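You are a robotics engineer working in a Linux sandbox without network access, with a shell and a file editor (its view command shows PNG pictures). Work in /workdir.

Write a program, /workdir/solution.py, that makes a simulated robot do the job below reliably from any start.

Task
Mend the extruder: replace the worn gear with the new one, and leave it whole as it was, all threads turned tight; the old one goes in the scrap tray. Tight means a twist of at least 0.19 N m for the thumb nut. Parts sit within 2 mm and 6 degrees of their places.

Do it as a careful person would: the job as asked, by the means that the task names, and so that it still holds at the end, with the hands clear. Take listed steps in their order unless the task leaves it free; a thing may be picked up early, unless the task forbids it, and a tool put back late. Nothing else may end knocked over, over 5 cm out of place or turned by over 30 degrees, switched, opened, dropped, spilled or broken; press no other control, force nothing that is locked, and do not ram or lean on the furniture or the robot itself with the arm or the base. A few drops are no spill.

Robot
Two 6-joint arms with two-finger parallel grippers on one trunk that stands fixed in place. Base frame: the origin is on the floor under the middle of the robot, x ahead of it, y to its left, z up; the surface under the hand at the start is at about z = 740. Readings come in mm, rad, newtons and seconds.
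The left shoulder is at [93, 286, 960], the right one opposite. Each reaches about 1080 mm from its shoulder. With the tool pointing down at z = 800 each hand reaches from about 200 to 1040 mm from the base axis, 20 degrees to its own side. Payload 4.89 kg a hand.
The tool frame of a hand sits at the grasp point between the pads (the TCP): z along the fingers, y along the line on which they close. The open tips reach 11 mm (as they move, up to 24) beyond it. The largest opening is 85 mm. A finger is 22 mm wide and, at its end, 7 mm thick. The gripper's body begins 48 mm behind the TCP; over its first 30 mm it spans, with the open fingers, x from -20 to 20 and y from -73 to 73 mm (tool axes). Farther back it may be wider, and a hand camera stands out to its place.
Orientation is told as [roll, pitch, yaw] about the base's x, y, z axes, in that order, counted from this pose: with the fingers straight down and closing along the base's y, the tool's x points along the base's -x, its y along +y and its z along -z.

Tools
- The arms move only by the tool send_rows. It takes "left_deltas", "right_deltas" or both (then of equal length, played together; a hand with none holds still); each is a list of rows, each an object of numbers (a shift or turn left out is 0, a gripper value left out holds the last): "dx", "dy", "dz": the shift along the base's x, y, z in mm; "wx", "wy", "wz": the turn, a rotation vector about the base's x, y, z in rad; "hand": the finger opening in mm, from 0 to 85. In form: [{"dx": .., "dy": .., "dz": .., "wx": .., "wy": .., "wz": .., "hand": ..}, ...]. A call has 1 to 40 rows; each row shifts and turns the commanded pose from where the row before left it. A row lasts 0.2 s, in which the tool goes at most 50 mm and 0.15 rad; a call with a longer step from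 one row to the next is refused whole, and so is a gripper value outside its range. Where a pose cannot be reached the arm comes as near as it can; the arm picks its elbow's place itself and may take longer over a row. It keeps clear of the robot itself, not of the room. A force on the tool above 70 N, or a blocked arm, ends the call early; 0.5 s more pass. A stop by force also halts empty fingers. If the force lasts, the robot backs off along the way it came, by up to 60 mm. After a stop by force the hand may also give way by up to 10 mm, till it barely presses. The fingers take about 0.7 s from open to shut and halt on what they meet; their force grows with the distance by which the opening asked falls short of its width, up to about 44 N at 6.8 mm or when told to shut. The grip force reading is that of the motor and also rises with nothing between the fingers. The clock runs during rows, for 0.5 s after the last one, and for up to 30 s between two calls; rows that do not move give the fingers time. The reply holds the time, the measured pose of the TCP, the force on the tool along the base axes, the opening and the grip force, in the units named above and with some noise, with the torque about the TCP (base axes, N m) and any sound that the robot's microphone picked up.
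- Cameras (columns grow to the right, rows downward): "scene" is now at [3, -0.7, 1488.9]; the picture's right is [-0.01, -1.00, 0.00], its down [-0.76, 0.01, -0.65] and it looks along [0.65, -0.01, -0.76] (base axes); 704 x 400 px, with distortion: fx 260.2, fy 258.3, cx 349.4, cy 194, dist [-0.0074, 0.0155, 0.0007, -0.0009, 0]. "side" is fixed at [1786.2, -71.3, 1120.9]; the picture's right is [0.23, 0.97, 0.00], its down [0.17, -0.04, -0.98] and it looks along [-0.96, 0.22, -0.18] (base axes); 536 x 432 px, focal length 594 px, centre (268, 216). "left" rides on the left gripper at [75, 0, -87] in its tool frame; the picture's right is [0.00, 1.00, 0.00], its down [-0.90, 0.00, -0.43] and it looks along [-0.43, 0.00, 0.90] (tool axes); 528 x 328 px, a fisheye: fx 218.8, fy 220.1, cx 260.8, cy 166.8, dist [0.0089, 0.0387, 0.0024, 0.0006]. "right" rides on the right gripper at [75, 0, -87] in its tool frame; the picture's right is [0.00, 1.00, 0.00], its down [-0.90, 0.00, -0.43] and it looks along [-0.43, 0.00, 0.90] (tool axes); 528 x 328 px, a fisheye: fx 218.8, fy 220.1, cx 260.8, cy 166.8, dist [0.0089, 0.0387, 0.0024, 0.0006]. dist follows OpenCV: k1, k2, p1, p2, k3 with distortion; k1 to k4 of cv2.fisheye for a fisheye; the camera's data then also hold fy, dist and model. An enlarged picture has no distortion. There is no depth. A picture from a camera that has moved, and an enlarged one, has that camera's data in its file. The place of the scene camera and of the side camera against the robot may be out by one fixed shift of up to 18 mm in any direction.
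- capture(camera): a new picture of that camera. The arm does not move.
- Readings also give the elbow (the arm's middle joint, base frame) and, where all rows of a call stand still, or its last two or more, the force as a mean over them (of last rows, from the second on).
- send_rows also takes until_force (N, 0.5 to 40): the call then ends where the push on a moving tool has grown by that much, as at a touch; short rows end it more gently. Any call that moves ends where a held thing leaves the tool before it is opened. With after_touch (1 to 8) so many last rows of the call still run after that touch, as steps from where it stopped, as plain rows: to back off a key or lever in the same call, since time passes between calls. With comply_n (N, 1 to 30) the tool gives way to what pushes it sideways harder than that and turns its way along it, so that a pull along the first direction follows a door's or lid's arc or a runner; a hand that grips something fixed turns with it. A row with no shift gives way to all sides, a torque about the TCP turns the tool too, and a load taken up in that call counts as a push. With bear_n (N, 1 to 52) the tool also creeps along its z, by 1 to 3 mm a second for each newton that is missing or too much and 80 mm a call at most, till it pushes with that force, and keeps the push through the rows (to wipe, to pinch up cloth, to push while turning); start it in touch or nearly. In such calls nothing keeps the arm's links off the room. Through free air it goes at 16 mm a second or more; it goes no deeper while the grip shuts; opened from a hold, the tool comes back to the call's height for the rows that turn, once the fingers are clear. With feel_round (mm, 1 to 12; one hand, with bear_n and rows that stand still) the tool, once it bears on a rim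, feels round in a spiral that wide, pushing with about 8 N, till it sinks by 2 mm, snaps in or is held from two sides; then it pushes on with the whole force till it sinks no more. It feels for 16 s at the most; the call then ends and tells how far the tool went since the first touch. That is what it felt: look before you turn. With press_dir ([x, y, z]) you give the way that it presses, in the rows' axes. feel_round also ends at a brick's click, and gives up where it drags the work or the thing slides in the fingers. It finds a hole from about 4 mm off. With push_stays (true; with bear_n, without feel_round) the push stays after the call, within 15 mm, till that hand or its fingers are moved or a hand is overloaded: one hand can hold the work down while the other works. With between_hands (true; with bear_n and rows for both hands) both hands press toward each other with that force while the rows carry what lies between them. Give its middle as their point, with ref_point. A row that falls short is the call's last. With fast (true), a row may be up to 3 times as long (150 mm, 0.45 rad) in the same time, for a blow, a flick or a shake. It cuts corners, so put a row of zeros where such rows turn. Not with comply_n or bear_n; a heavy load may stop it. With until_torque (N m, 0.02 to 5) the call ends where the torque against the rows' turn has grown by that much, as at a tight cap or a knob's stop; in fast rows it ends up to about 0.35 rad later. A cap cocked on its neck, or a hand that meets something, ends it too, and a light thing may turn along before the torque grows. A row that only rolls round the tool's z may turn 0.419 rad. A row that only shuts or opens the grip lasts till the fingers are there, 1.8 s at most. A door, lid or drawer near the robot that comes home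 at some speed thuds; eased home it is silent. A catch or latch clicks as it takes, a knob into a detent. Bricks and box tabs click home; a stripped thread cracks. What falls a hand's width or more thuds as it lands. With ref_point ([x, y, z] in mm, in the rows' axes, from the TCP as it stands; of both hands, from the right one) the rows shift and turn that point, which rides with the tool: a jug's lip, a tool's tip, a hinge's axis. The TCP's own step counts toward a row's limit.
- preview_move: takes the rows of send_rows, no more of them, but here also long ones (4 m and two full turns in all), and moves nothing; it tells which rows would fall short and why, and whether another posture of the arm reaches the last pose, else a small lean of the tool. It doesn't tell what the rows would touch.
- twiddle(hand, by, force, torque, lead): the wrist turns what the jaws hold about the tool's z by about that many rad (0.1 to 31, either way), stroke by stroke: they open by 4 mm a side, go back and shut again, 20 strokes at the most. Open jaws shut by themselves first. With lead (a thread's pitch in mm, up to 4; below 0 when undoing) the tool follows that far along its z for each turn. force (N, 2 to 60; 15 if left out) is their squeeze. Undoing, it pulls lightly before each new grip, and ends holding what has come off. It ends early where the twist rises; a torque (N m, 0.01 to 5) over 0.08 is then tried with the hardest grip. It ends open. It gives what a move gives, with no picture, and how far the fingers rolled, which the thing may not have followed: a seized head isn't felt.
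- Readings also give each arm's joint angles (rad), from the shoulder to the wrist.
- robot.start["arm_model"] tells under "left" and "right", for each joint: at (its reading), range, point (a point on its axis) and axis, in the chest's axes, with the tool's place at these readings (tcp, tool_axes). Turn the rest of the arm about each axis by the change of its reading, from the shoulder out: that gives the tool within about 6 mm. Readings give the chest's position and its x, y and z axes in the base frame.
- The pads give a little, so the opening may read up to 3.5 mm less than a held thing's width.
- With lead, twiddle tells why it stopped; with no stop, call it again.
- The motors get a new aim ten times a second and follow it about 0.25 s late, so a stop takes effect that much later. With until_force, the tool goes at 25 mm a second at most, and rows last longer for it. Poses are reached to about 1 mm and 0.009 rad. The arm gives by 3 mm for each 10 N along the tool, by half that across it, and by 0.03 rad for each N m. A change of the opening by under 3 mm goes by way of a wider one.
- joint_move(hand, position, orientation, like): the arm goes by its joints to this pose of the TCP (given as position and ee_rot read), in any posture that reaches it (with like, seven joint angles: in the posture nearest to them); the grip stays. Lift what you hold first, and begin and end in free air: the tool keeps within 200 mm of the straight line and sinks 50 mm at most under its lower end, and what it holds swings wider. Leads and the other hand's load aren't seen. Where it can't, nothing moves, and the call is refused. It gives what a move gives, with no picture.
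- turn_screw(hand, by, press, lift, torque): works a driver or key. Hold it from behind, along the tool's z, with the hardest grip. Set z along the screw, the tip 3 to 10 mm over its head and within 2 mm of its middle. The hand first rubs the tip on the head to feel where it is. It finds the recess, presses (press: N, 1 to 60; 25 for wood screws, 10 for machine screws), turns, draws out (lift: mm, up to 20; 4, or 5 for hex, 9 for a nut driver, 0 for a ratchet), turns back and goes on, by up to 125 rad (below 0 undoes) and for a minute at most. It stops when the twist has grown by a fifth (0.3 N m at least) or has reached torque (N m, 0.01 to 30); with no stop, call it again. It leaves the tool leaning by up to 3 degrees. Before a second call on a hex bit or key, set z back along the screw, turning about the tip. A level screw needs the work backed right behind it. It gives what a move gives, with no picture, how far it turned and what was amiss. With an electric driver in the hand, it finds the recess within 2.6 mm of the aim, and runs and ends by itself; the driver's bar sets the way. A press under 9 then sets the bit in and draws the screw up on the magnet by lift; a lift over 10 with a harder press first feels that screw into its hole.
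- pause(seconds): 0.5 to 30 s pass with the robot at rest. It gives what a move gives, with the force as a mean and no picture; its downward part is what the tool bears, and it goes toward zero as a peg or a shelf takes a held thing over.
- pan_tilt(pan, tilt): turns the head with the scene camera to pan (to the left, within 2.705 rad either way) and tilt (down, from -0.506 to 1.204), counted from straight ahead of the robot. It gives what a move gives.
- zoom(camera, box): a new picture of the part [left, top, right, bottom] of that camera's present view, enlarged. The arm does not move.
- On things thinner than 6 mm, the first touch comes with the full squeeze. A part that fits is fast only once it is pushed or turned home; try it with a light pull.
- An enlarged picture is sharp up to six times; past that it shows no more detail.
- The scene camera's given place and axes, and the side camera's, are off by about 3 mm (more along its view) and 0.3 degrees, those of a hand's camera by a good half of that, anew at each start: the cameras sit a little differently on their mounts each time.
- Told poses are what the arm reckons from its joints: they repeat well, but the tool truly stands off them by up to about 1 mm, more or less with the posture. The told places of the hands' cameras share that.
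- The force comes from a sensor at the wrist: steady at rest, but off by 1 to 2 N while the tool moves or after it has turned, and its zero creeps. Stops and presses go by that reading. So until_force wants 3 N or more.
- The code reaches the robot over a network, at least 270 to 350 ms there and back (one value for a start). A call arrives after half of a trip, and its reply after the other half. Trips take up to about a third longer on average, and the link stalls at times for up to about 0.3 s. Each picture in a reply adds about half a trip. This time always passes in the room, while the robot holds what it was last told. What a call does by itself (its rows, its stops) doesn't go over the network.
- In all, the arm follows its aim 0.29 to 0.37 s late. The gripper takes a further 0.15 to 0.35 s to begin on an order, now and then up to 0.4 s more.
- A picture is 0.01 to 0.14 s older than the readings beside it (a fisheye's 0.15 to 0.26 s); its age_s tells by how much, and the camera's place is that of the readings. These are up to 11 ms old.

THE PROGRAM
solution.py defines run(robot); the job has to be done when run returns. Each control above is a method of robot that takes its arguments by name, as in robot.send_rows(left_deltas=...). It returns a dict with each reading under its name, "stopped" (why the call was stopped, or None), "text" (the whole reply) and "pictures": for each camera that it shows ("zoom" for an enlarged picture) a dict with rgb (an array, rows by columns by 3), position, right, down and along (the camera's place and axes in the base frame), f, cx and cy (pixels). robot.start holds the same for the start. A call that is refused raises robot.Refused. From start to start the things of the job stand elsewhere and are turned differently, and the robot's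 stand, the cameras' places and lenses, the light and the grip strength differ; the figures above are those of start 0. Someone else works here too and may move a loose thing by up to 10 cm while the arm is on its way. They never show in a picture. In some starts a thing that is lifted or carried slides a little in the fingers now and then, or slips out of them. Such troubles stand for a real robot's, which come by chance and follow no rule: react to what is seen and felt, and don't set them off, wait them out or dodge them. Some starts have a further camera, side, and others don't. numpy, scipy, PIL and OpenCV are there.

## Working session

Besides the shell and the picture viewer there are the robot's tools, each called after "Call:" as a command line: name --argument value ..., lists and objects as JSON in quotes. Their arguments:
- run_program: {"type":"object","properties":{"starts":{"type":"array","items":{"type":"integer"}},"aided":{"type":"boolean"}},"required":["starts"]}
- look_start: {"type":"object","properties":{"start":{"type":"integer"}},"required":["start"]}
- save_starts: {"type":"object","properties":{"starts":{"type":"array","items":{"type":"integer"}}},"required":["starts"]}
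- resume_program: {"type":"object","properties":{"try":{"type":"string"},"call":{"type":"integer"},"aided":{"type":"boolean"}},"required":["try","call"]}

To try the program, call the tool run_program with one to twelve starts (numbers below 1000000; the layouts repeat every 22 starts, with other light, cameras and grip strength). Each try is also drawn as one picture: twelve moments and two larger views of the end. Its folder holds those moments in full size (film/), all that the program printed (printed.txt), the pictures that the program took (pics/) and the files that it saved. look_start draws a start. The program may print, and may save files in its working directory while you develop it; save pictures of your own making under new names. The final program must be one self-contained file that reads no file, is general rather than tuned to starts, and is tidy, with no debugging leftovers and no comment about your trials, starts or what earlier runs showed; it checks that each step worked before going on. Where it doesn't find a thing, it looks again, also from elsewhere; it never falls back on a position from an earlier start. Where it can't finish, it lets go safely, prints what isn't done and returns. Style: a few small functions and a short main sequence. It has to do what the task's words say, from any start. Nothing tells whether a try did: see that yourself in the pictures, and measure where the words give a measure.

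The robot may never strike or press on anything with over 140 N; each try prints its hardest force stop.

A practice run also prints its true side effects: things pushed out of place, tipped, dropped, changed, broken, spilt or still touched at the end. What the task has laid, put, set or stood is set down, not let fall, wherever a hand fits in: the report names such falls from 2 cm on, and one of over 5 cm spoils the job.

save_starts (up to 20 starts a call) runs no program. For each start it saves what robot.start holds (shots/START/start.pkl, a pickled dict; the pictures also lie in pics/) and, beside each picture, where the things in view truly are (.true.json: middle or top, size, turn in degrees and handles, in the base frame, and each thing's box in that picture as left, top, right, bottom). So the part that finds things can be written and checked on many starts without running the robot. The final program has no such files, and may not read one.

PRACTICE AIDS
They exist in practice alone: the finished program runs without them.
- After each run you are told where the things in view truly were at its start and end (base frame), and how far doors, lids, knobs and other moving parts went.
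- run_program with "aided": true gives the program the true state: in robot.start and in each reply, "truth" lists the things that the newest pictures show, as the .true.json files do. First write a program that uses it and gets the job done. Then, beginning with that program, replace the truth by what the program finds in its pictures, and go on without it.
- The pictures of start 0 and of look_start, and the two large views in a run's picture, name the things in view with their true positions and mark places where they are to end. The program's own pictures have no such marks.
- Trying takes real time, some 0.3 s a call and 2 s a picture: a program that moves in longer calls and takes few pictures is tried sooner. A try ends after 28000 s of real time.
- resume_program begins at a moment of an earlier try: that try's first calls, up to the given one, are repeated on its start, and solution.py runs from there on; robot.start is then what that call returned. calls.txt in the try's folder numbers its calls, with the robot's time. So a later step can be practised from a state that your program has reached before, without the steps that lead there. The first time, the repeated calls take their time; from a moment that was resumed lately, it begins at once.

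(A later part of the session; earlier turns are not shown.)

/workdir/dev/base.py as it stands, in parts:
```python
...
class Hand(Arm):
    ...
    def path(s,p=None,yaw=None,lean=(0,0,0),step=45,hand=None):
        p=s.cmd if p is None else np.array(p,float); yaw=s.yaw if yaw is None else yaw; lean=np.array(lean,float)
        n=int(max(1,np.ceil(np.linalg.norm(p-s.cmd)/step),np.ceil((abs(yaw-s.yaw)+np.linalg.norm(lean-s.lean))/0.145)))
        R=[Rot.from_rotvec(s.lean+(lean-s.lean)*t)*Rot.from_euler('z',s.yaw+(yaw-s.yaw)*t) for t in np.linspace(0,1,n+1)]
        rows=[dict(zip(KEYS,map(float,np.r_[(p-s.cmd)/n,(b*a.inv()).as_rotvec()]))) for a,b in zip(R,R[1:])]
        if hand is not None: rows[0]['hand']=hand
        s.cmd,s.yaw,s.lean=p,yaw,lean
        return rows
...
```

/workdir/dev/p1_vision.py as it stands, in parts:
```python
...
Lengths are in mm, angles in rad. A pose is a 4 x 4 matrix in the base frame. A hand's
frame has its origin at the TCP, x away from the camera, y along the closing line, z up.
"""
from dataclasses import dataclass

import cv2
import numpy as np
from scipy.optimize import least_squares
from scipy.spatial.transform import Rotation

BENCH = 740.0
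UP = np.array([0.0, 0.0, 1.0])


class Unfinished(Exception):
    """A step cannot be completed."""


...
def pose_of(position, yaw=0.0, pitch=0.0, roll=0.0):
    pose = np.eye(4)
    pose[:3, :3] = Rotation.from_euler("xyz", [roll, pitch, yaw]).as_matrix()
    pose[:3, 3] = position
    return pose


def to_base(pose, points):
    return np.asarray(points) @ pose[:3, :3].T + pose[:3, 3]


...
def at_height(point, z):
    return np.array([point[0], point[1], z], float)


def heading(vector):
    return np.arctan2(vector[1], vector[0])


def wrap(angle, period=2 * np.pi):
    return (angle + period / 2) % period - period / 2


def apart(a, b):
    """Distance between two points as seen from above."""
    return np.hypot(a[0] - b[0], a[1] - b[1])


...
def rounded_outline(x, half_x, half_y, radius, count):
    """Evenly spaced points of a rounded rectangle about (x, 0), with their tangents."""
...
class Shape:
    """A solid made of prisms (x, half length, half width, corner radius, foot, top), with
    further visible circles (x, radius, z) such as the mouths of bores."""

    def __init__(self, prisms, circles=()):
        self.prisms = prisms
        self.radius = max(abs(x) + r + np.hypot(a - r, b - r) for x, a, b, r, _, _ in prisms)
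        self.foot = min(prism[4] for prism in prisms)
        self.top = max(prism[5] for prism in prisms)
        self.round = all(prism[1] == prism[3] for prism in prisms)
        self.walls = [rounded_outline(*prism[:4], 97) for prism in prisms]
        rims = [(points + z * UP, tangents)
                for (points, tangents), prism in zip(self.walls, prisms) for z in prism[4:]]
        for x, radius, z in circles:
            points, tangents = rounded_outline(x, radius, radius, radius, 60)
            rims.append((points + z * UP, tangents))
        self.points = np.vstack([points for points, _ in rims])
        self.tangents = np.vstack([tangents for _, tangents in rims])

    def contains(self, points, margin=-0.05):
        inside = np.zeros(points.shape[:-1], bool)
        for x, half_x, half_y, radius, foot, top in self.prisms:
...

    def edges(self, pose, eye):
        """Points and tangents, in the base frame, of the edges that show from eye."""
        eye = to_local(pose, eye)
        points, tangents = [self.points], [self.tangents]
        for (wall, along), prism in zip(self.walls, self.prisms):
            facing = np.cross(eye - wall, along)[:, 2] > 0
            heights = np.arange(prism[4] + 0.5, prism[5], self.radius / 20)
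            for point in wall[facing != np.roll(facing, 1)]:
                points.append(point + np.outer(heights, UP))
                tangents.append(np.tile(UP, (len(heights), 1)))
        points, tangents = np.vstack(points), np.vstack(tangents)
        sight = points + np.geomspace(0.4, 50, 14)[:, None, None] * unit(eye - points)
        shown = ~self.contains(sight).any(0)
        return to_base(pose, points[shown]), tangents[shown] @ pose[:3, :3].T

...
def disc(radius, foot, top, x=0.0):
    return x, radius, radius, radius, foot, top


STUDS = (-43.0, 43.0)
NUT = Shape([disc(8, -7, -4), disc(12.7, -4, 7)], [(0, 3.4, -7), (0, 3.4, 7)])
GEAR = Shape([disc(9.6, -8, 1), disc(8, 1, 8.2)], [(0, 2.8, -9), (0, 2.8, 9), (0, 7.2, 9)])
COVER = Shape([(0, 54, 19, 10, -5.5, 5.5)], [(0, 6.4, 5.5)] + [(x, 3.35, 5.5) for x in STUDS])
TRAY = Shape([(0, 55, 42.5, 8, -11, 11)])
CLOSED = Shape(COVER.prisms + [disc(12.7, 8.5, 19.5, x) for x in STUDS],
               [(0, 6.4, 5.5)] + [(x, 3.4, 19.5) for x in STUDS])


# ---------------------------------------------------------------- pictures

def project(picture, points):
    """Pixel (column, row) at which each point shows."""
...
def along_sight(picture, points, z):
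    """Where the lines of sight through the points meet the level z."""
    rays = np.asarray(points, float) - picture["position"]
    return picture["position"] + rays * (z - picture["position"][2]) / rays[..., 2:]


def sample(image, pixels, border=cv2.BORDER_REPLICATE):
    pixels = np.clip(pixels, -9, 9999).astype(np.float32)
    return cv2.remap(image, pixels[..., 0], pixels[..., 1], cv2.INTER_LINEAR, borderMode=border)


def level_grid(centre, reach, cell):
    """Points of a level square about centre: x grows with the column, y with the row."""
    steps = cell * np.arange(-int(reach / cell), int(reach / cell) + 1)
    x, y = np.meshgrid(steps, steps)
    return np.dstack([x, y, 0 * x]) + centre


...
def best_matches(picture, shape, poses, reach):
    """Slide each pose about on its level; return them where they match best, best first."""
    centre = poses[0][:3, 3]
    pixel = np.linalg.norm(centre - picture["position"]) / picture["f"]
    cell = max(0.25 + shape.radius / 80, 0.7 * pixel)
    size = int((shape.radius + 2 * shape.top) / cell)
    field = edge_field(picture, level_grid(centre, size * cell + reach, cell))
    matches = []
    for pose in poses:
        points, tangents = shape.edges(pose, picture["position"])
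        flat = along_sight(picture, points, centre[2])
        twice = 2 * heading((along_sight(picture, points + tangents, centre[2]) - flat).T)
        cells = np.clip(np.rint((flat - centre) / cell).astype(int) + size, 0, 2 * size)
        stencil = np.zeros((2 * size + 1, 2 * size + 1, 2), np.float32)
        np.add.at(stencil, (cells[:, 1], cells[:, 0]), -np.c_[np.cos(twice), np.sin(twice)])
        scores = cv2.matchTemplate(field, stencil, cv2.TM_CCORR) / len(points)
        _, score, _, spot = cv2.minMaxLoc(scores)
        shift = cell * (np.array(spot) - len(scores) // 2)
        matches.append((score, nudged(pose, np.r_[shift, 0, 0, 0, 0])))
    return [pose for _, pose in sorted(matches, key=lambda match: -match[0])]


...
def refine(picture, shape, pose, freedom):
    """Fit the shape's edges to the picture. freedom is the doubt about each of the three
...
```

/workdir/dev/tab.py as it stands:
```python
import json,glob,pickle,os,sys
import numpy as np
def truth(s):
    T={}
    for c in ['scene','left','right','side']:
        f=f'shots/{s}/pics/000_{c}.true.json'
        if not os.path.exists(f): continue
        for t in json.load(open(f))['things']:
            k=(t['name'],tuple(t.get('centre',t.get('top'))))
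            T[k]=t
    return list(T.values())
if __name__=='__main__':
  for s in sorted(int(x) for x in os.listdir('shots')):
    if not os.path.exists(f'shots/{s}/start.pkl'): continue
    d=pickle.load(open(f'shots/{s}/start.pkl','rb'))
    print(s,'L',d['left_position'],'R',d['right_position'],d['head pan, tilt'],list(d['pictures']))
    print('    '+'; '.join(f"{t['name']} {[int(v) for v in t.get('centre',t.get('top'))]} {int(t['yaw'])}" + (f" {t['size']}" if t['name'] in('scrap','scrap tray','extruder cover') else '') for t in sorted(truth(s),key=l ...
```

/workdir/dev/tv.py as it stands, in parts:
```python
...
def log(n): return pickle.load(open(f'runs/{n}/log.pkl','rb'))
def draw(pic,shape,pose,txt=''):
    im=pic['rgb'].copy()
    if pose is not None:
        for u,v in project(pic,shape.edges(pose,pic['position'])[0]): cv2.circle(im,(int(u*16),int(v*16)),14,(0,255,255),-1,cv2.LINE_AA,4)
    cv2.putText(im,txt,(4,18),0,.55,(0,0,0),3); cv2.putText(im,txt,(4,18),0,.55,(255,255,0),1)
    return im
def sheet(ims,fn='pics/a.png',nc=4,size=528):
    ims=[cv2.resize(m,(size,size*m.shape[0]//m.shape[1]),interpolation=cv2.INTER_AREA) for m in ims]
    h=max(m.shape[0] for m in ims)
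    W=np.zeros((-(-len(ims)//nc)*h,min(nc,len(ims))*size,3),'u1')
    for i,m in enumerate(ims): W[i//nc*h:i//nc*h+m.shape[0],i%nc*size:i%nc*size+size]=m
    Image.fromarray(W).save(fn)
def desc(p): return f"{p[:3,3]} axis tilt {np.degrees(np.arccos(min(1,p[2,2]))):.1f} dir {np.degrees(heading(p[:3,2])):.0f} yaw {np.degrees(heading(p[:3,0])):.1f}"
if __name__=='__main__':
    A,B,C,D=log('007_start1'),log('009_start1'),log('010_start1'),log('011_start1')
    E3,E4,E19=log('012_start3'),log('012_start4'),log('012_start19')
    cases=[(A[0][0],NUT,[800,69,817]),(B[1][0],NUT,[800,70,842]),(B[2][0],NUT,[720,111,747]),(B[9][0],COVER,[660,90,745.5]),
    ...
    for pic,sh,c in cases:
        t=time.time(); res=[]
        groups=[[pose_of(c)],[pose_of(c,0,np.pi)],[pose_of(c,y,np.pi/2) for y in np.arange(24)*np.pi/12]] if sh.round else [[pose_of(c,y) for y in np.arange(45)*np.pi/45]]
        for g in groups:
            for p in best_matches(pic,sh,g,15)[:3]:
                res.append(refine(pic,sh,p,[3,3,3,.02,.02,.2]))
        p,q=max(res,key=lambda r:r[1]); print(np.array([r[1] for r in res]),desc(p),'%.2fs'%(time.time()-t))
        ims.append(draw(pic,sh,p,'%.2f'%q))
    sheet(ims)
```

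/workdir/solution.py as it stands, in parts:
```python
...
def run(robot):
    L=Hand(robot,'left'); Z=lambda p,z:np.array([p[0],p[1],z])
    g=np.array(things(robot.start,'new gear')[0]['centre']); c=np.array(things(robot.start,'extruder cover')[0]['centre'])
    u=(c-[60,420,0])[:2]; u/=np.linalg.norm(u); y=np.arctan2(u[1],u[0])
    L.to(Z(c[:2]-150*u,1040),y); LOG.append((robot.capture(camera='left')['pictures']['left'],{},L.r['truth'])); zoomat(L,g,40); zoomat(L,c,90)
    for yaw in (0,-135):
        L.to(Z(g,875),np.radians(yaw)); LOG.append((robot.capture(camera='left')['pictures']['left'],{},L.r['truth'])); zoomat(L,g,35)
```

View /workdir/pics/a.png

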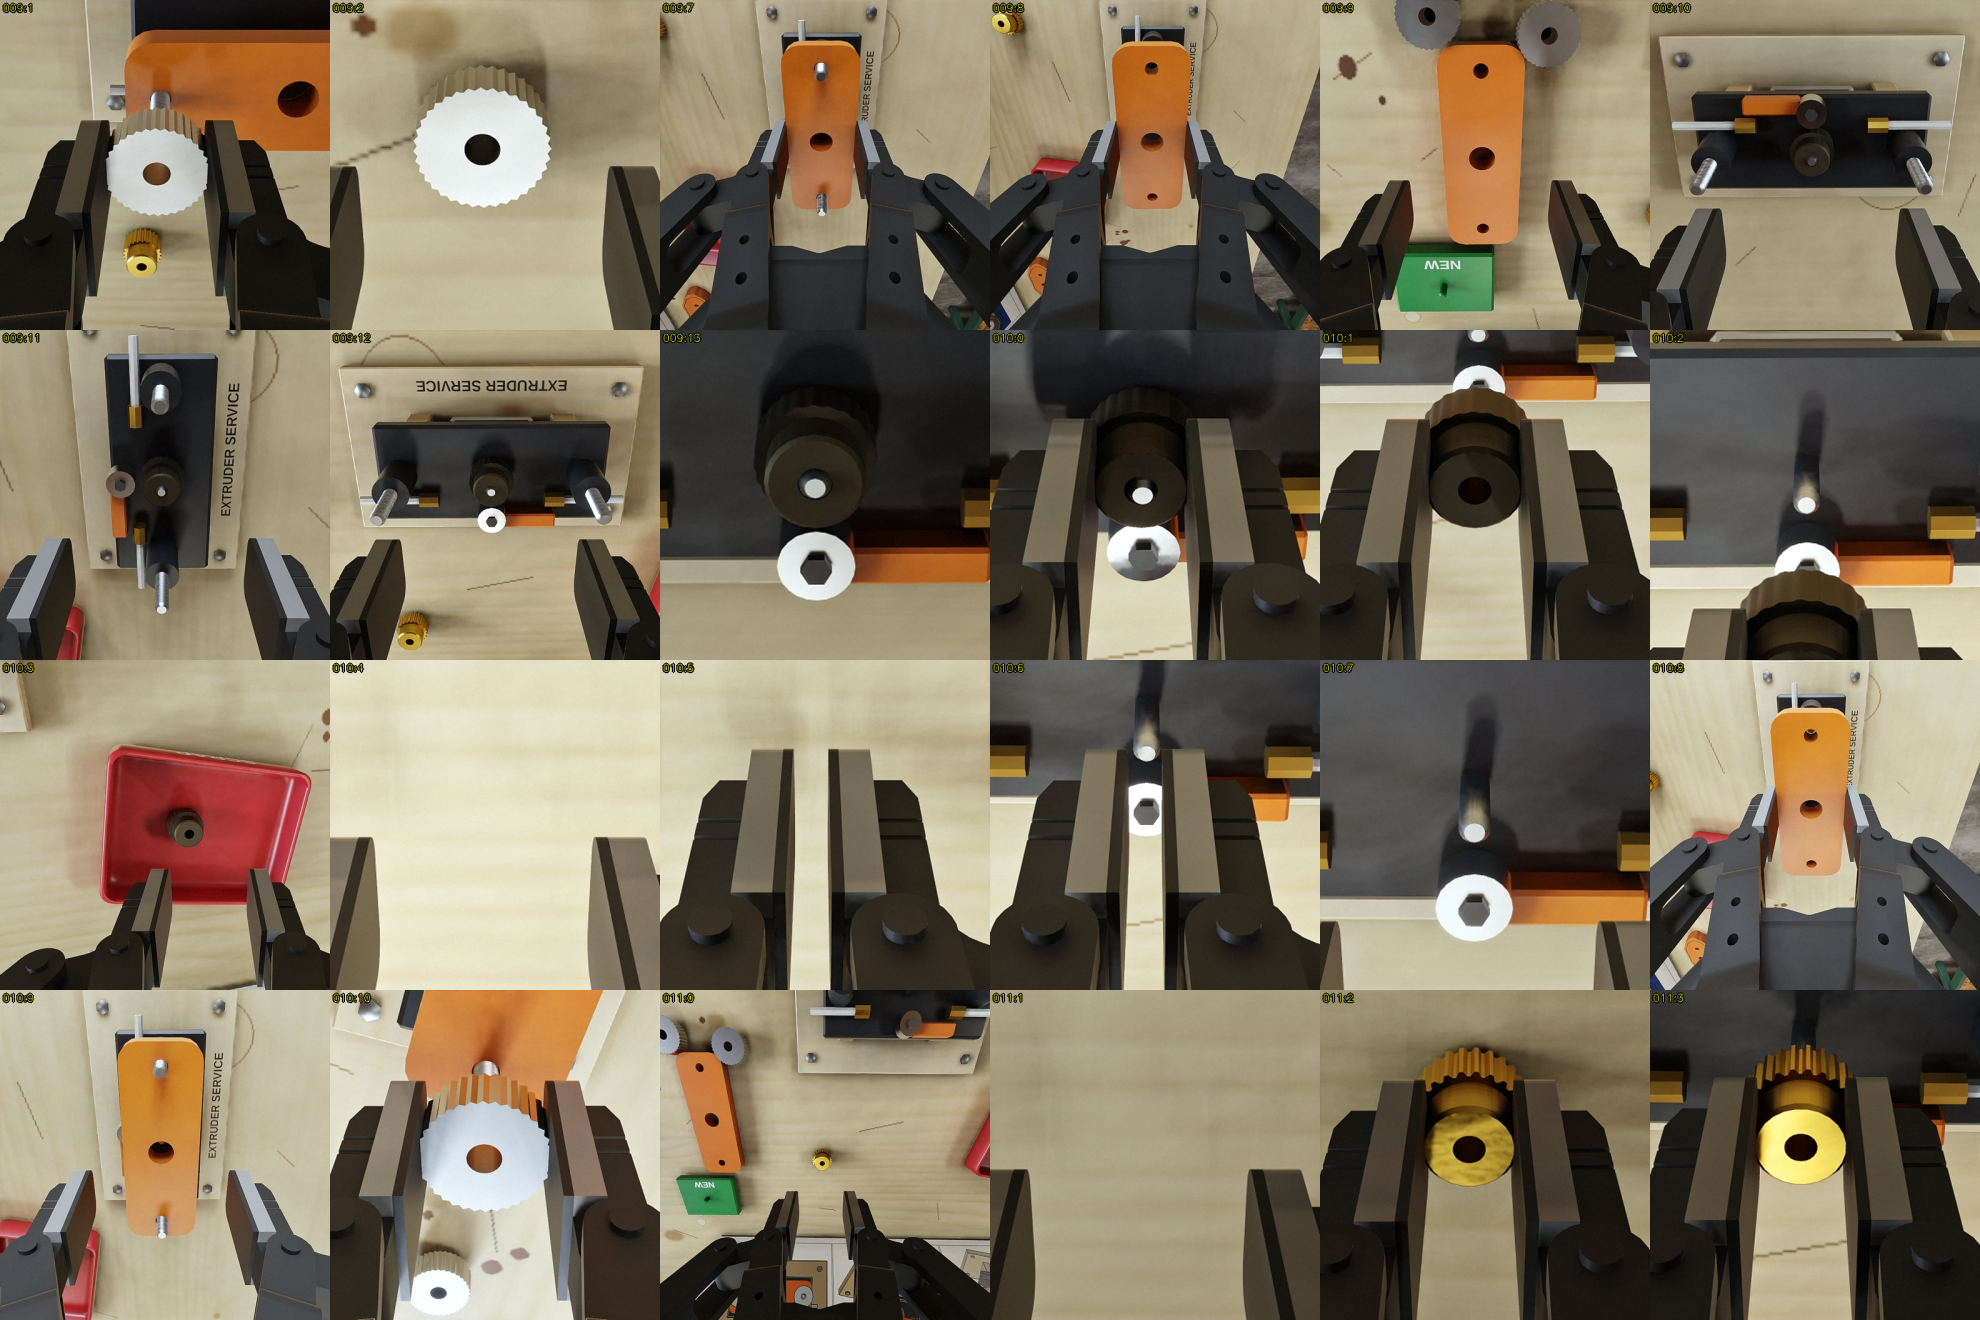

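```bash
cd /workdir; python - <<'E'
s=open('dev/p1_vision.py').read()
s=s.replace('''    further visible circles (x, radius, z) such as the mouths of bores."""

    def __init__(self, prisms, circles=()):
        self.prisms = prisms
''','''    further visible circles (x, radius, z) such as the mouths of bores. Teeth, if it has
    any, run along the wall of the first prism."""

    def __init__(self, prisms, circles=(), toothed=False):
        self.prisms = prisms
''')
s=s.replace('''        self.tangents = np.vstack([tangents for _, tangents in rims])
''','''        self.tangents = np.vstack([tangents for _, tangents in rims])
        heights = np.linspace(*prisms[0][4:], 6)[1:-1] if toothed else []
        self.teeth = np.reshape([self.walls[0][0] + z * UP for z in heights], (-1, 3))
''')
s=s.replace('''    def edges(self, pose, eye):''','''    def edges(self, pose, eye, with_teeth=False):''')
s=s.replace('''        points, tangents = [self.points], [self.tangents]
''','''        points, tangents = [self.points], [self.tangents]
        if with_teeth:
            points.append(self.teeth)
            tangents.append(0 * self.teeth + UP)
''')
s=s.replace('''NUT = Shape([disc(8, -7, -4), disc(12.7, -4, 7)], [(0, 3.4, -7), (0, 3.4, 7)])
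GEAR = Shape([disc(9.6, -8, 1), disc(8, 1, 8.2)], [(0, 2.8, -9), (0, 2.8, 9), (0, 7.2, 9)])''','''NUT = Shape([disc(12.7, -4, 7), disc(8, -7, -4)], [(0, 3.4, -7), (0, 3.4, 7)], toothed=True)
GEAR = Shape([disc(9.7, -8, 1), disc(8, 1, 8.6), disc(7.6, -9, -8)],
             [(0, 2.85, -9), (0, 2.85, 9)], toothed=True)''')
s=s.replace('''    """Slide each pose about on its level; return them where they match best, best first."""''','''    """Slide each pose about on its level. Returns (score, pose) where each matches best."""''')
s=s.replace('''        points, tangents = shape.edges(pose, picture["position"])
        flat =''','''        points, tangents = shape.edges(pose, picture["position"], with_teeth=True)
        flat =''')
s=s.replace('''    return [pose for _, pose in sorted(matches, key=lambda match: -match[0])]''','''    return sorted(matches, key=lambda match: -match[0])''')
open('dev/p1_vision.py','w').write(s)
s=open('dev/tv.py').read()
s=s[:s.index("        t=time.time(); res=[]")]+'''        t=time.time(); res=[]
        c=np.array(c,float)
        g=[pose_of(c),pose_of(c,0,np.pi)]+[pose_of(c,y,np.pi/2) for y in np.arange(36)*np.pi/18] if sh.round else [pose_of(c,y) for y in np.arange(60)*np.pi/60]
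        M=best_matches(pic,sh,g,15)
        print(' '.join('%.2f/%s'%(sc,'U' if p[2,2]>.5 else 'D' if p[2,2]<-.5 else '%d'%np.degrees(heading(p[:3,2]))) for sc,p in M[:7]),end=' ')
        p,q=refine(pic,sh,M[0][1],[3,3,3,.02,.02,.2]); print('q %.2f'%q,desc(p),'%.2fs'%(time.time()-t))
        ims.append(draw(pic,sh,p,'%.2f'%q))
    sheet(ims,size=440)
'''
open('dev/tv.py','w').write(s)
E
python dev/tv.py
```

```text
0.64/U 0.40/D 0.36/-109 0.35/-80 0.34/-100 0.33/-90 0.33/-69 q 0.91 [800.08  69.53 814.57] axis tilt 0.9 dir -43 yaw -2.0 0.21s
0.68/U 0.54/140 0.41/D 0.39/39 0.38/50 0.36/-40 0.34/-130 q 0.92 [796.87  69.91 839.78] axis tilt 1.0 dir 28 yaw -7.4 0.19s
0.66/U 0.40/D 0.34/39 0.34/50 0.34/59 0.33/29 0.32/70 q 0.91 [716.99 111.16 745.13] axis tilt 1.0 dir 75 yaw -2.9 0.19s
1.19/U 0.71/U 0.59/U 0.51/U 0.47/U 0.46/U 0.43/U q 0.98 [656.98  90.21 744.  ] axis tilt 0.2 dir 106 yaw 45.3 0.20s
0.56/U 0.46/D 0.46/-50 0.41/39 0.40/130 0.39/-149 0.38/-120 q 0.73 [825.96  38.01 804.85] axis tilt 4.0 dir -139 yaw 11.4 0.23s
0.48/U 0.41/D 0.37/119 0.34/-50 0.33/149 0.31/-60 0.31/-40 q 0.85 [827.59  39.93 785.97] axis tilt 0.6 dir -92 yaw -11.6 0.21s
0.66/U 0.51/D 0.42/119 0.38/-140 0.38/39 0.37/130 0.36/-50 q 0.91 [828.14  39.96 786.68] axis tilt 0.3 dir -81 yaw -16.4 0.21s
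0.72/U 0.68/U 0.59/U 0.58/U 0.56/U 0.55/U 0.50/U q 0.82 [ 866.88 -145.07  746.67] axis tilt 2.8 dir 11 yaw 124.4 0.18s
0.58/U 0.45/D 0.43/140 0.41/130 0.39/-50 0.38/-130 0.37/-60 q 0.78 [652.51 -59.53 756.72] axis tilt 0.7 dir -22 yaw -13.7 0.19s
1.01/U 0.70/U 0.61/U 0.53/U 0.52/U 0.46/U 0.45/U q 0.91 [707.6  -55.   801.07] axis tilt 0.5 dir 177 yaw 45.0 0.28s
0.55/39 0.44/-140 0.38/29 0.36/-149 0.31/-130 0.31/50 0.29/59 q 0.75 [729.69  90.64 750.11] axis tilt 90.4 dir 37 yaw -128.6 0.19s
0.56/39 0.45/29 0.42/-140 0.36/D 0.36/-149 0.34/50 0.34/U q 0.81 [730.91  90.14 748.38] axis tilt 91.8 dir 37 yaw -148.3 0.20s
0.68/39 0.51/29 0.49/-140 0.42/U 0.40/-149 0.40/50 0.38/D q 0.86 [732.61  92.66 751.72] axis tilt 89.9 dir 38 yaw 9.2 0.21s
0.63/100 0.42/109 0.36/89 0.33/U 0.33/-170 0.31/10 0.28/-80 q 0.77 [625.35  97.36 749.12] axis tilt 88.8 dir 101 yaw 96.4 0.19s
0.64/100 0.44/-80 0.37/89 0.35/109 0.31/10 0.30/-170 0.27/19 q 0.80 [626.27  96.52 746.24] axis tilt 89.5 dir 101 yaw 102.0 0.23s
0.54/100 0.43/140 0.35/109 0.32/89 0.31/-80 0.30/-69 0.26/119 q 0.79 [626.35  98.07 749.61] axis tilt 89.8 dir 101 yaw 78.3 0.23s
```

View /workdir/pics/a.png

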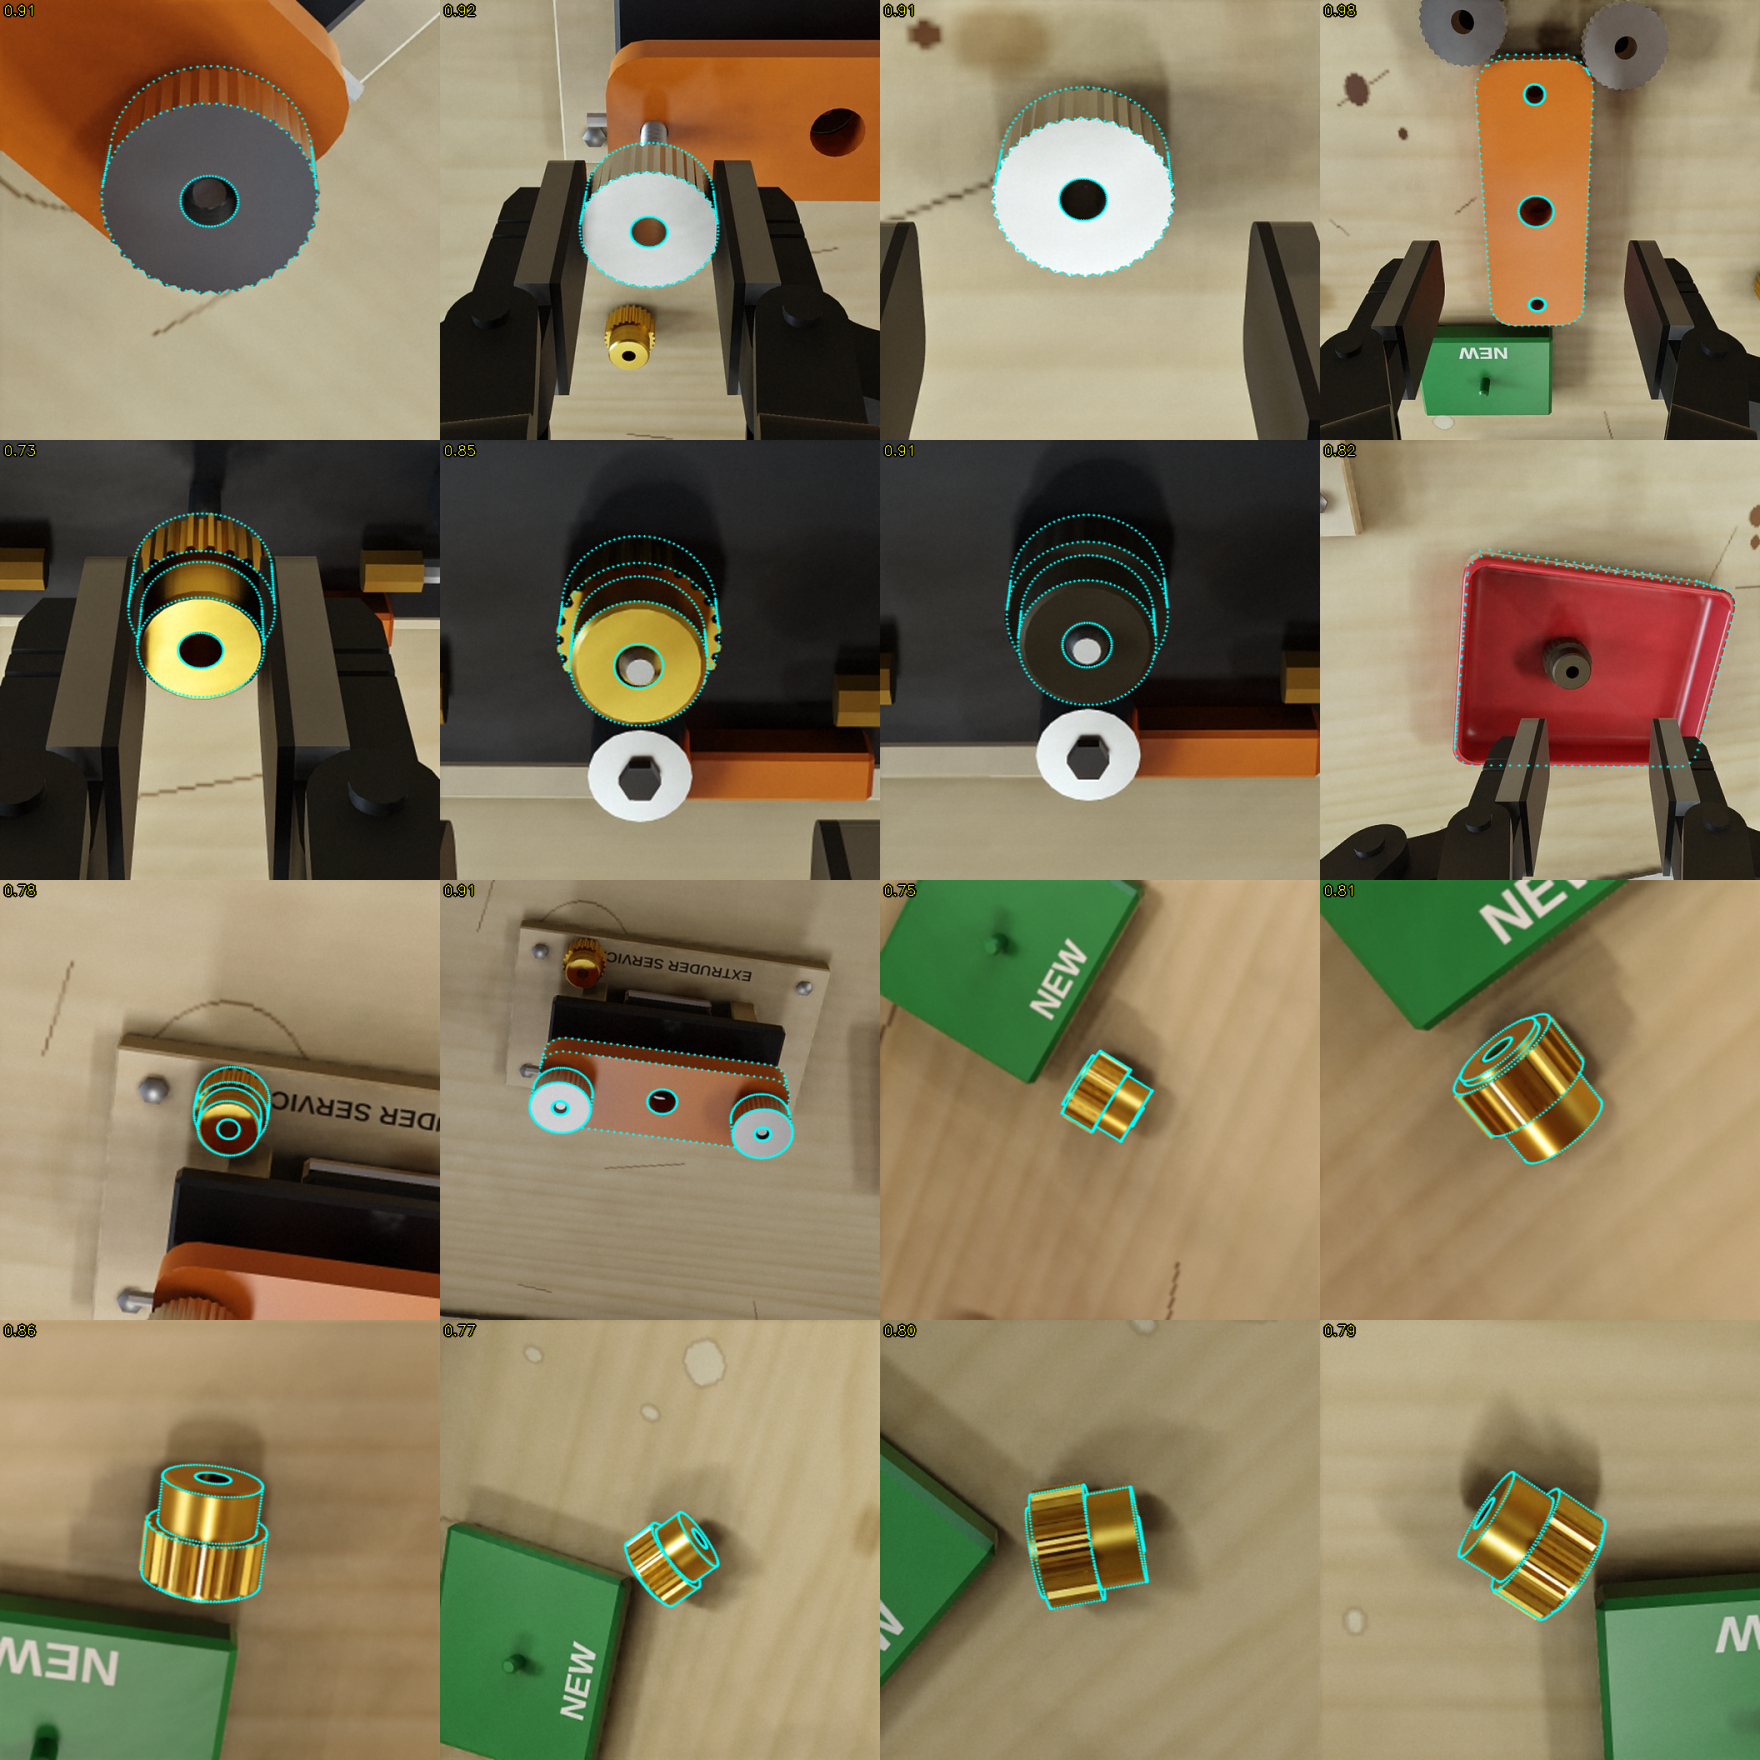

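```bash
cd /workdir; python - <<'E'
import sys; sys.path.insert(0,'dev')
from tab import truth
print([ (t['name'],t['size'],t.get('foot_top_z')) for t in truth(19) if 'holder' in t['name']])
s=open('dev/p1_vision.py').read()
s=s.replace('''GEAR = Shape([disc(9.7, -8, 1), disc(8, 1, 8.6), disc(7.6, -9, -8)],
             [(0, 2.85, -9), (0, 2.85, 9)], toothed=True)''','''GEAR = Shape([disc(9.7, -8, 1), disc(8, 1, 8.2), disc(7.6, -9, -8)],
             [(0, 2.85, -9), (0, 2.85, 9), (0, 7.25, 9)], toothed=True)''')
s=s.replace("rounded_outline(x, radius, radius, radius, 60)","rounded_outline(x, radius, radius, radius, 97)")
s=s.replace("from scipy.optimize import least_squares\n","")
s=s.replace("from dataclasses import dataclass\n","from dataclasses import dataclass\nfrom itertools import product\n")
s=s.replace('''class Unfinished(Exception):
    """A step cannot be completed."""
''','''class Mishap(Exception):
    """A try at a step went wrong; the step can be begun again."""


class Unfinished(Exception):
    """A step cannot be completed."""
''')
s=s.replace('''TRAY = Shape([(0, 55, 42.5, 8, -11, 11)])''','''TRAY = Shape([(0, 55, 42.5, 8, 8, 11), (0, 50, 37.5, 8, -11, -7)])''')
s=s.replace('''[(x, 3.4, 19.5) for x in STUDS])
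''','''[(x, 3.4, 19.5) for x in STUDS])
EXTRUDER = Shape([(0, 75, 45, 1, -64.5, -55.5), (0, 53, 23.5, 1, -55.5, -26.5),
                  (0, 56, 19, 10, -26.5, 5.5)] + CLOSED.prisms[1:])
''')
s=s.replace('''def to_base(pose, points):''','''def pose_at(aim):
    return pose_of(aim[:3], *aim[3:])


def raised(aim, by):
    return aim + by * np.eye(6)[2]


def to_base(pose, points):''')
s=s.replace('''frame has its origin at the TCP, x away from the camera, y along the closing line, z up.
''','''frame has its origin at the TCP, x away from the camera, y along the closing line, z up.
An aim is a hand's pose as [x, y, z, yaw, pitch, roll], its yaw telling how the wrist is wound.
''')
s+='''

def match(picture, shape, poses, reach, freedom):
    """The best fit of the shape within reach of any of the poses, and its quality."""
    fits = [(score, *refine(picture, shape, pose, freedom))
            for score, pose in best_matches(picture, shape, poses, reach)[:3]]
    score, pose, shown = max(fits, key=lambda fit: fit[0] + fit[2])
    return pose, (score + shown) / 2


def attitudes(shape, ground):
    """The poses in which the shape can rest on a point of the ground."""
    upright = ground - shape.foot * UP
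    if not shape.round:
        return [pose_of(upright, yaw) for yaw in np.arange(60) * np.pi / 60]
    lying = [pose_of(ground + shape.radius * UP, yaw, np.pi / 2) for yaw in ALL_ROUND]
    return [pose_of(upright), pose_of(upright, 0, np.pi)] + lying


def enlarge(robot, camera, view, point, radius):
    """A new picture of what lies within radius of the point in the camera's present view."""
    size = np.array(view["rgb"].shape[1::-1])
    half = radius * view["f"] / np.linalg.norm(point - view["position"])
    half = int(np.clip(1.15 * half, size[0] / 12, size[1] / 2 - 1))
    middle = np.clip(project(view, point), half, size - half).astype(int)
    box = np.r_[middle - half, middle + half].tolist()
    return robot.zoom(camera=camera, box=box)["pictures"]["zoom"]


# ---------------------------------------------------------------- colours

# Lowest and highest hue (degrees), saturation and value, where bare bench has (44, 0.3, 1).
WOOD = (33, 0.2, 0.55), (58, 0.5, 1.3)
BRASS = (28, 0.55, 0.15), (58, 1, 9)
ORANGE = (12, 0.45, 0.4), (33, 1, 9)
RED = (-25, 0.3, 0.2), (12, 1, 9)
STEEL = (-180, 0, 0.25), (180, 0.18, 9)
DARK = (-180, 0, 0.01), (180, 1, 0.42)


class Plan:
    """A picture laid out as the view from above on a square about a point."""
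    CELL = 2.0

    def __init__(self, picture, centre, reach):
        self.grid = level_grid(centre, reach, self.CELL)
        rgb = sample(picture["rgb"], project(picture, self.grid), cv2.BORDER_CONSTANT)
        rgb = cv2.GaussianBlur(rgb.astype(np.float32), (0, 0), 0.8)
        yellowness = rgb[..., :2].min(2) - rgb[..., 2]
        wood = np.median(rgb[yellowness >= np.percentile(yellowness, 90)], 0) + 1
        self.hsv = cv2.cvtColor(rgb / wood * np.float32([1, 0.92, 0.7]), cv2.COLOR_RGB2HSV)
        self.hsv[..., 0] = wrap(self.hsv[..., 0], 360)
        self.bench = self.bare_bench()

    def coloured(self, colour):
        return ((self.hsv >= colour[0]) & (self.hsv <= colour[1])).all(2).astype(np.uint8)

    def bare_bench(self):
        """The largest even stretch of wood, with its specks and scratches."""
        value = cv2.medianBlur(self.hsv[..., 2], 5)
        even = cv2.morphologyEx(value, cv2.MORPH_GRADIENT, brush(2)) < 0.2 * value
        wood = cv2.morphologyEx(self.coloured(WOOD) * even, cv2.MORPH_OPEN, brush(2))
        labels = cv2.connectedComponents(wood)[1]
        largest = np.bincount(labels.ravel(), (wood * value**4).ravel()).argmax()
        return cv2.morphologyEx(wood * (labels == largest), cv2.MORPH_CLOSE, brush(4))

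    def patches(self, colour, area):
        """Middles of the patches of a colour that are about that large, each with the share
        of bare bench around it."""
        mask = cv2.morphologyEx(self.coloured(colour), cv2.MORPH_CLOSE, brush(2))
        mask = cv2.morphologyEx(mask, cv2.MORPH_OPEN, brush(2))
        count, labels, stats, _ = cv2.connectedComponentsWithStats(mask)
        for label in range(1, count):
            if 0.25 < stats[label, cv2.CC_STAT_AREA] * self.CELL**2 / area < 3.5:
                patch = np.uint8(labels == label)
                around = cv2.dilate(patch, brush(16)) > cv2.dilate(patch, brush(6))
                yield self.grid[patch > 0].mean(0), self.bench[around].mean()

    def taken(self, points):
        """For each point, from 0 over bare bench to 1 over anything else."""
        cells = (points - self.grid[0, 0])[None, :, :2] / self.CELL
        return 1 - sample(255 * self.bench, cells)[0] / 255


def brush(radius):
    return cv2.getStructuringElement(cv2.MORPH_ELLIPSE, (2 * radius + 1, 2 * radius + 1))
'''
s=s.replace('''UP = np.array([0.0, 0.0, 1.0])
''','''UP = np.array([0.0, 0.0, 1.0])
ALL_ROUND = tuple(np.arange(36) * np.pi / 18)
''')
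s=s.replace('''        self.round = all(''','''        self.area = 3.5 * prisms[0][1] * prisms[0][2]
        self.round = all(''')
open('dev/p1_vision.py','w').write(s)
E
cat > /tmp/c.py <<'E'
import sys,os; sys.path.insert(0,'dev')
from tv import *
from tab import truth
def show(P,p,txt):
    m=sample(p['rgb'],project(p,P.grid),cv2.BORDER_CONSTANT)
    m[P.bench>0]=m[P.bench>0]*[.6,.8,1]+[0,0,40]*(m[P.bench>0][:,2:]<210)
    for col,sh,c in ((BRASS,GEAR,(255,255,0)),(ORANGE,COVER,(255,120,0)),(RED,TRAY,(255,0,255)),(STEEL,NUT,(255,255,255)),(DARK,GEAR,(0,0,0))):
        for q,r in P.patches(col,sh.area):
            if r>.25 or col is ORANGE: cv2.circle(m,tuple(int(v) for v in (q-P.grid[0,0])[:2]/2),14,c,2)
    m=m[::-1].copy(); cv2.putText(m,txt,(4,28),0,1,(0,255,255),2); return m
ims=[]
if __name__=='__main__':
  for s in range(40):
    if not os.path.exists(f'shots/{s}/start.pkl'): continue
    d=pickle.load(open(f'shots/{s}/start.pkl','rb')); T={t['name']:t for t in truth(s)}
    p=d['pictures']['scene']; t=time.time(); P=Plan(p,[700,0,750],500)
    out=[]
    for n,col,sh in (('new gear',BRASS,GEAR),('scrap',RED,TRAY),('extruder cover',ORANGE,COVER)):
        c=along_sight(p,T[n].get('centre',T[n].get('top')),750)
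        out.append(' '.join('%.0f/%.1f'%(apart(q,c),r) for q,r in P.patches(col,sh.area) if r>.1 or apart(q,c)<30))
    print(s,' | '.join(out))
    if s in (0,3,8,14,19,25): ims.append(show(P,p,str(s)))
  for n in ('012_start3','012_start4','012_start19'):
    E=log(n)
    for i in (0,3,5): ims.append(show(Plan(E[i][0],at_height(E[3][0]['position']+[75,0,0],748),300),E[i][0],n[4:]))
  sheet(ims,nc=5,size=380)
E
python /tmp/c.py
```

```text
[('spare part holder', [60.0, 48.0, 20.0], [740.0, 760.0])]
0 8/0.8 | 10/0.8 | 385/0.6 187/0.5 3/0.7
1 560/0.4 417/0.2 2/0.0 | 21/0.0 | 736/0.1 7/0.0
2 4/1.0 | 19/1.0 | 391/0.8 8/0.7
3 16/0.5 | 25/0.9 | 16/0.6 349/1.0
4 7/0.7 | 20/0.9 | 391/0.8 11/0.7
5 7/0.0 | 21/0.0 | 14/0.0
6 10/0.7 | 20/1.0 | 376/0.9 8/0.6
7 13/1.0 | 26/0.9 | 386/0.7 15/0.7
8 555/0.3 519/0.2 21/1.0 | 40/1.0 | 601/0.1 401/0.6 29/0.7
9 15/0.0 | 20/0.0 | 7/0.0
10 15/1.0 171/0.4 | 24/1.0 | 358/0.5 13/0.7
11 573/0.4 509/0.4 493/0.2 7/1.0 362/0.3 | 20/0.9 | 382/0.5 8/0.7
12 347/0.4 12/1.0 185/0.1 226/0.3 183/0.3 | 26/1.0 | 355/0.5 13/0.7
13 5/1.0 | 14/1.0 | 587/0.2 12/0.7
14 12/1.0 | 8/0.9 | 381/1.0 16/0.7
15 14/0.0 199/0.5 | 12/0.9 | 14/0.4
16 13/1.0 | 24/1.0 | 391/0.4 14/0.7
17 11/0.9 | 23/0.8 | 365/0.7 16/0.6
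18 6/0.9 | 12/1.0 | 382/1.0 11/0.7
19 538/0.3 423/0.4 14/0.8 | 33/0.8 | 575/0.2 396/0.8 29/0.5
20 4/1.0 | 8/1.0 | 369/0.5 9/0.7
21 547/0.3 14/1.0 | 25/0.8 | 575/0.2 13/0.6
22 630/0.7 6/0.8 | 17/0.9 | 388/0.8 10/0.7
23 17/1.0 | 29/0.9 | 372/0.9 18/0.7
24 512/0.3 13/1.0 166/0.4 | 24/0.8 | 377/0.4 16/0.6
25 83/0.4 12/0.5 144/0.4 87/0.3 565/0.7 604/0.9 | 24/0.9 | 13/0.6 350/1.0
26 554/0.4 519/0.4 12/0.7 140/0.4 202/0.3 182/0.5 | 24/1.0 | 696/0.2 396/0.5 16/0.7
27 17/1.0 166/0.4 | 30/1.0 | 379/0.9 17/0.7
28 485/0.7 458/0.4 11/0.7 328/0.4 | 17/1.0 | 351/0.7 8/0.7
29 5/1.0 | 17/1.0 | 379/0.9 7/0.7
30 547/0.4 287/0.3 13/1.0 | 30/1.0 | 392/0.5 18/0.7
32 426/0.6 12/1.0 220/0.4 169/0.4 | 25/1.0 | 380/0.9 12/0.7
34 11/1.0 182/0.4 | 26/1.0 | 386/1.0 15/0.7
35 12/1.0 | 19/1.0 | 397/0.6 17/0.7
36 231/0.2 8/1.0 | 15/0.9 | 382/1.0 13/0.7
37 269/0.2 15/0.8 | 25/0.8 | 373/0.9 14/0.7
38 582/0.3 216/0.4 16/1.0 | 31/1.0 | 397/0.9 22/0.7
39 265/0.3 7/0.8 | 13/0.9 | 10/0.7
```

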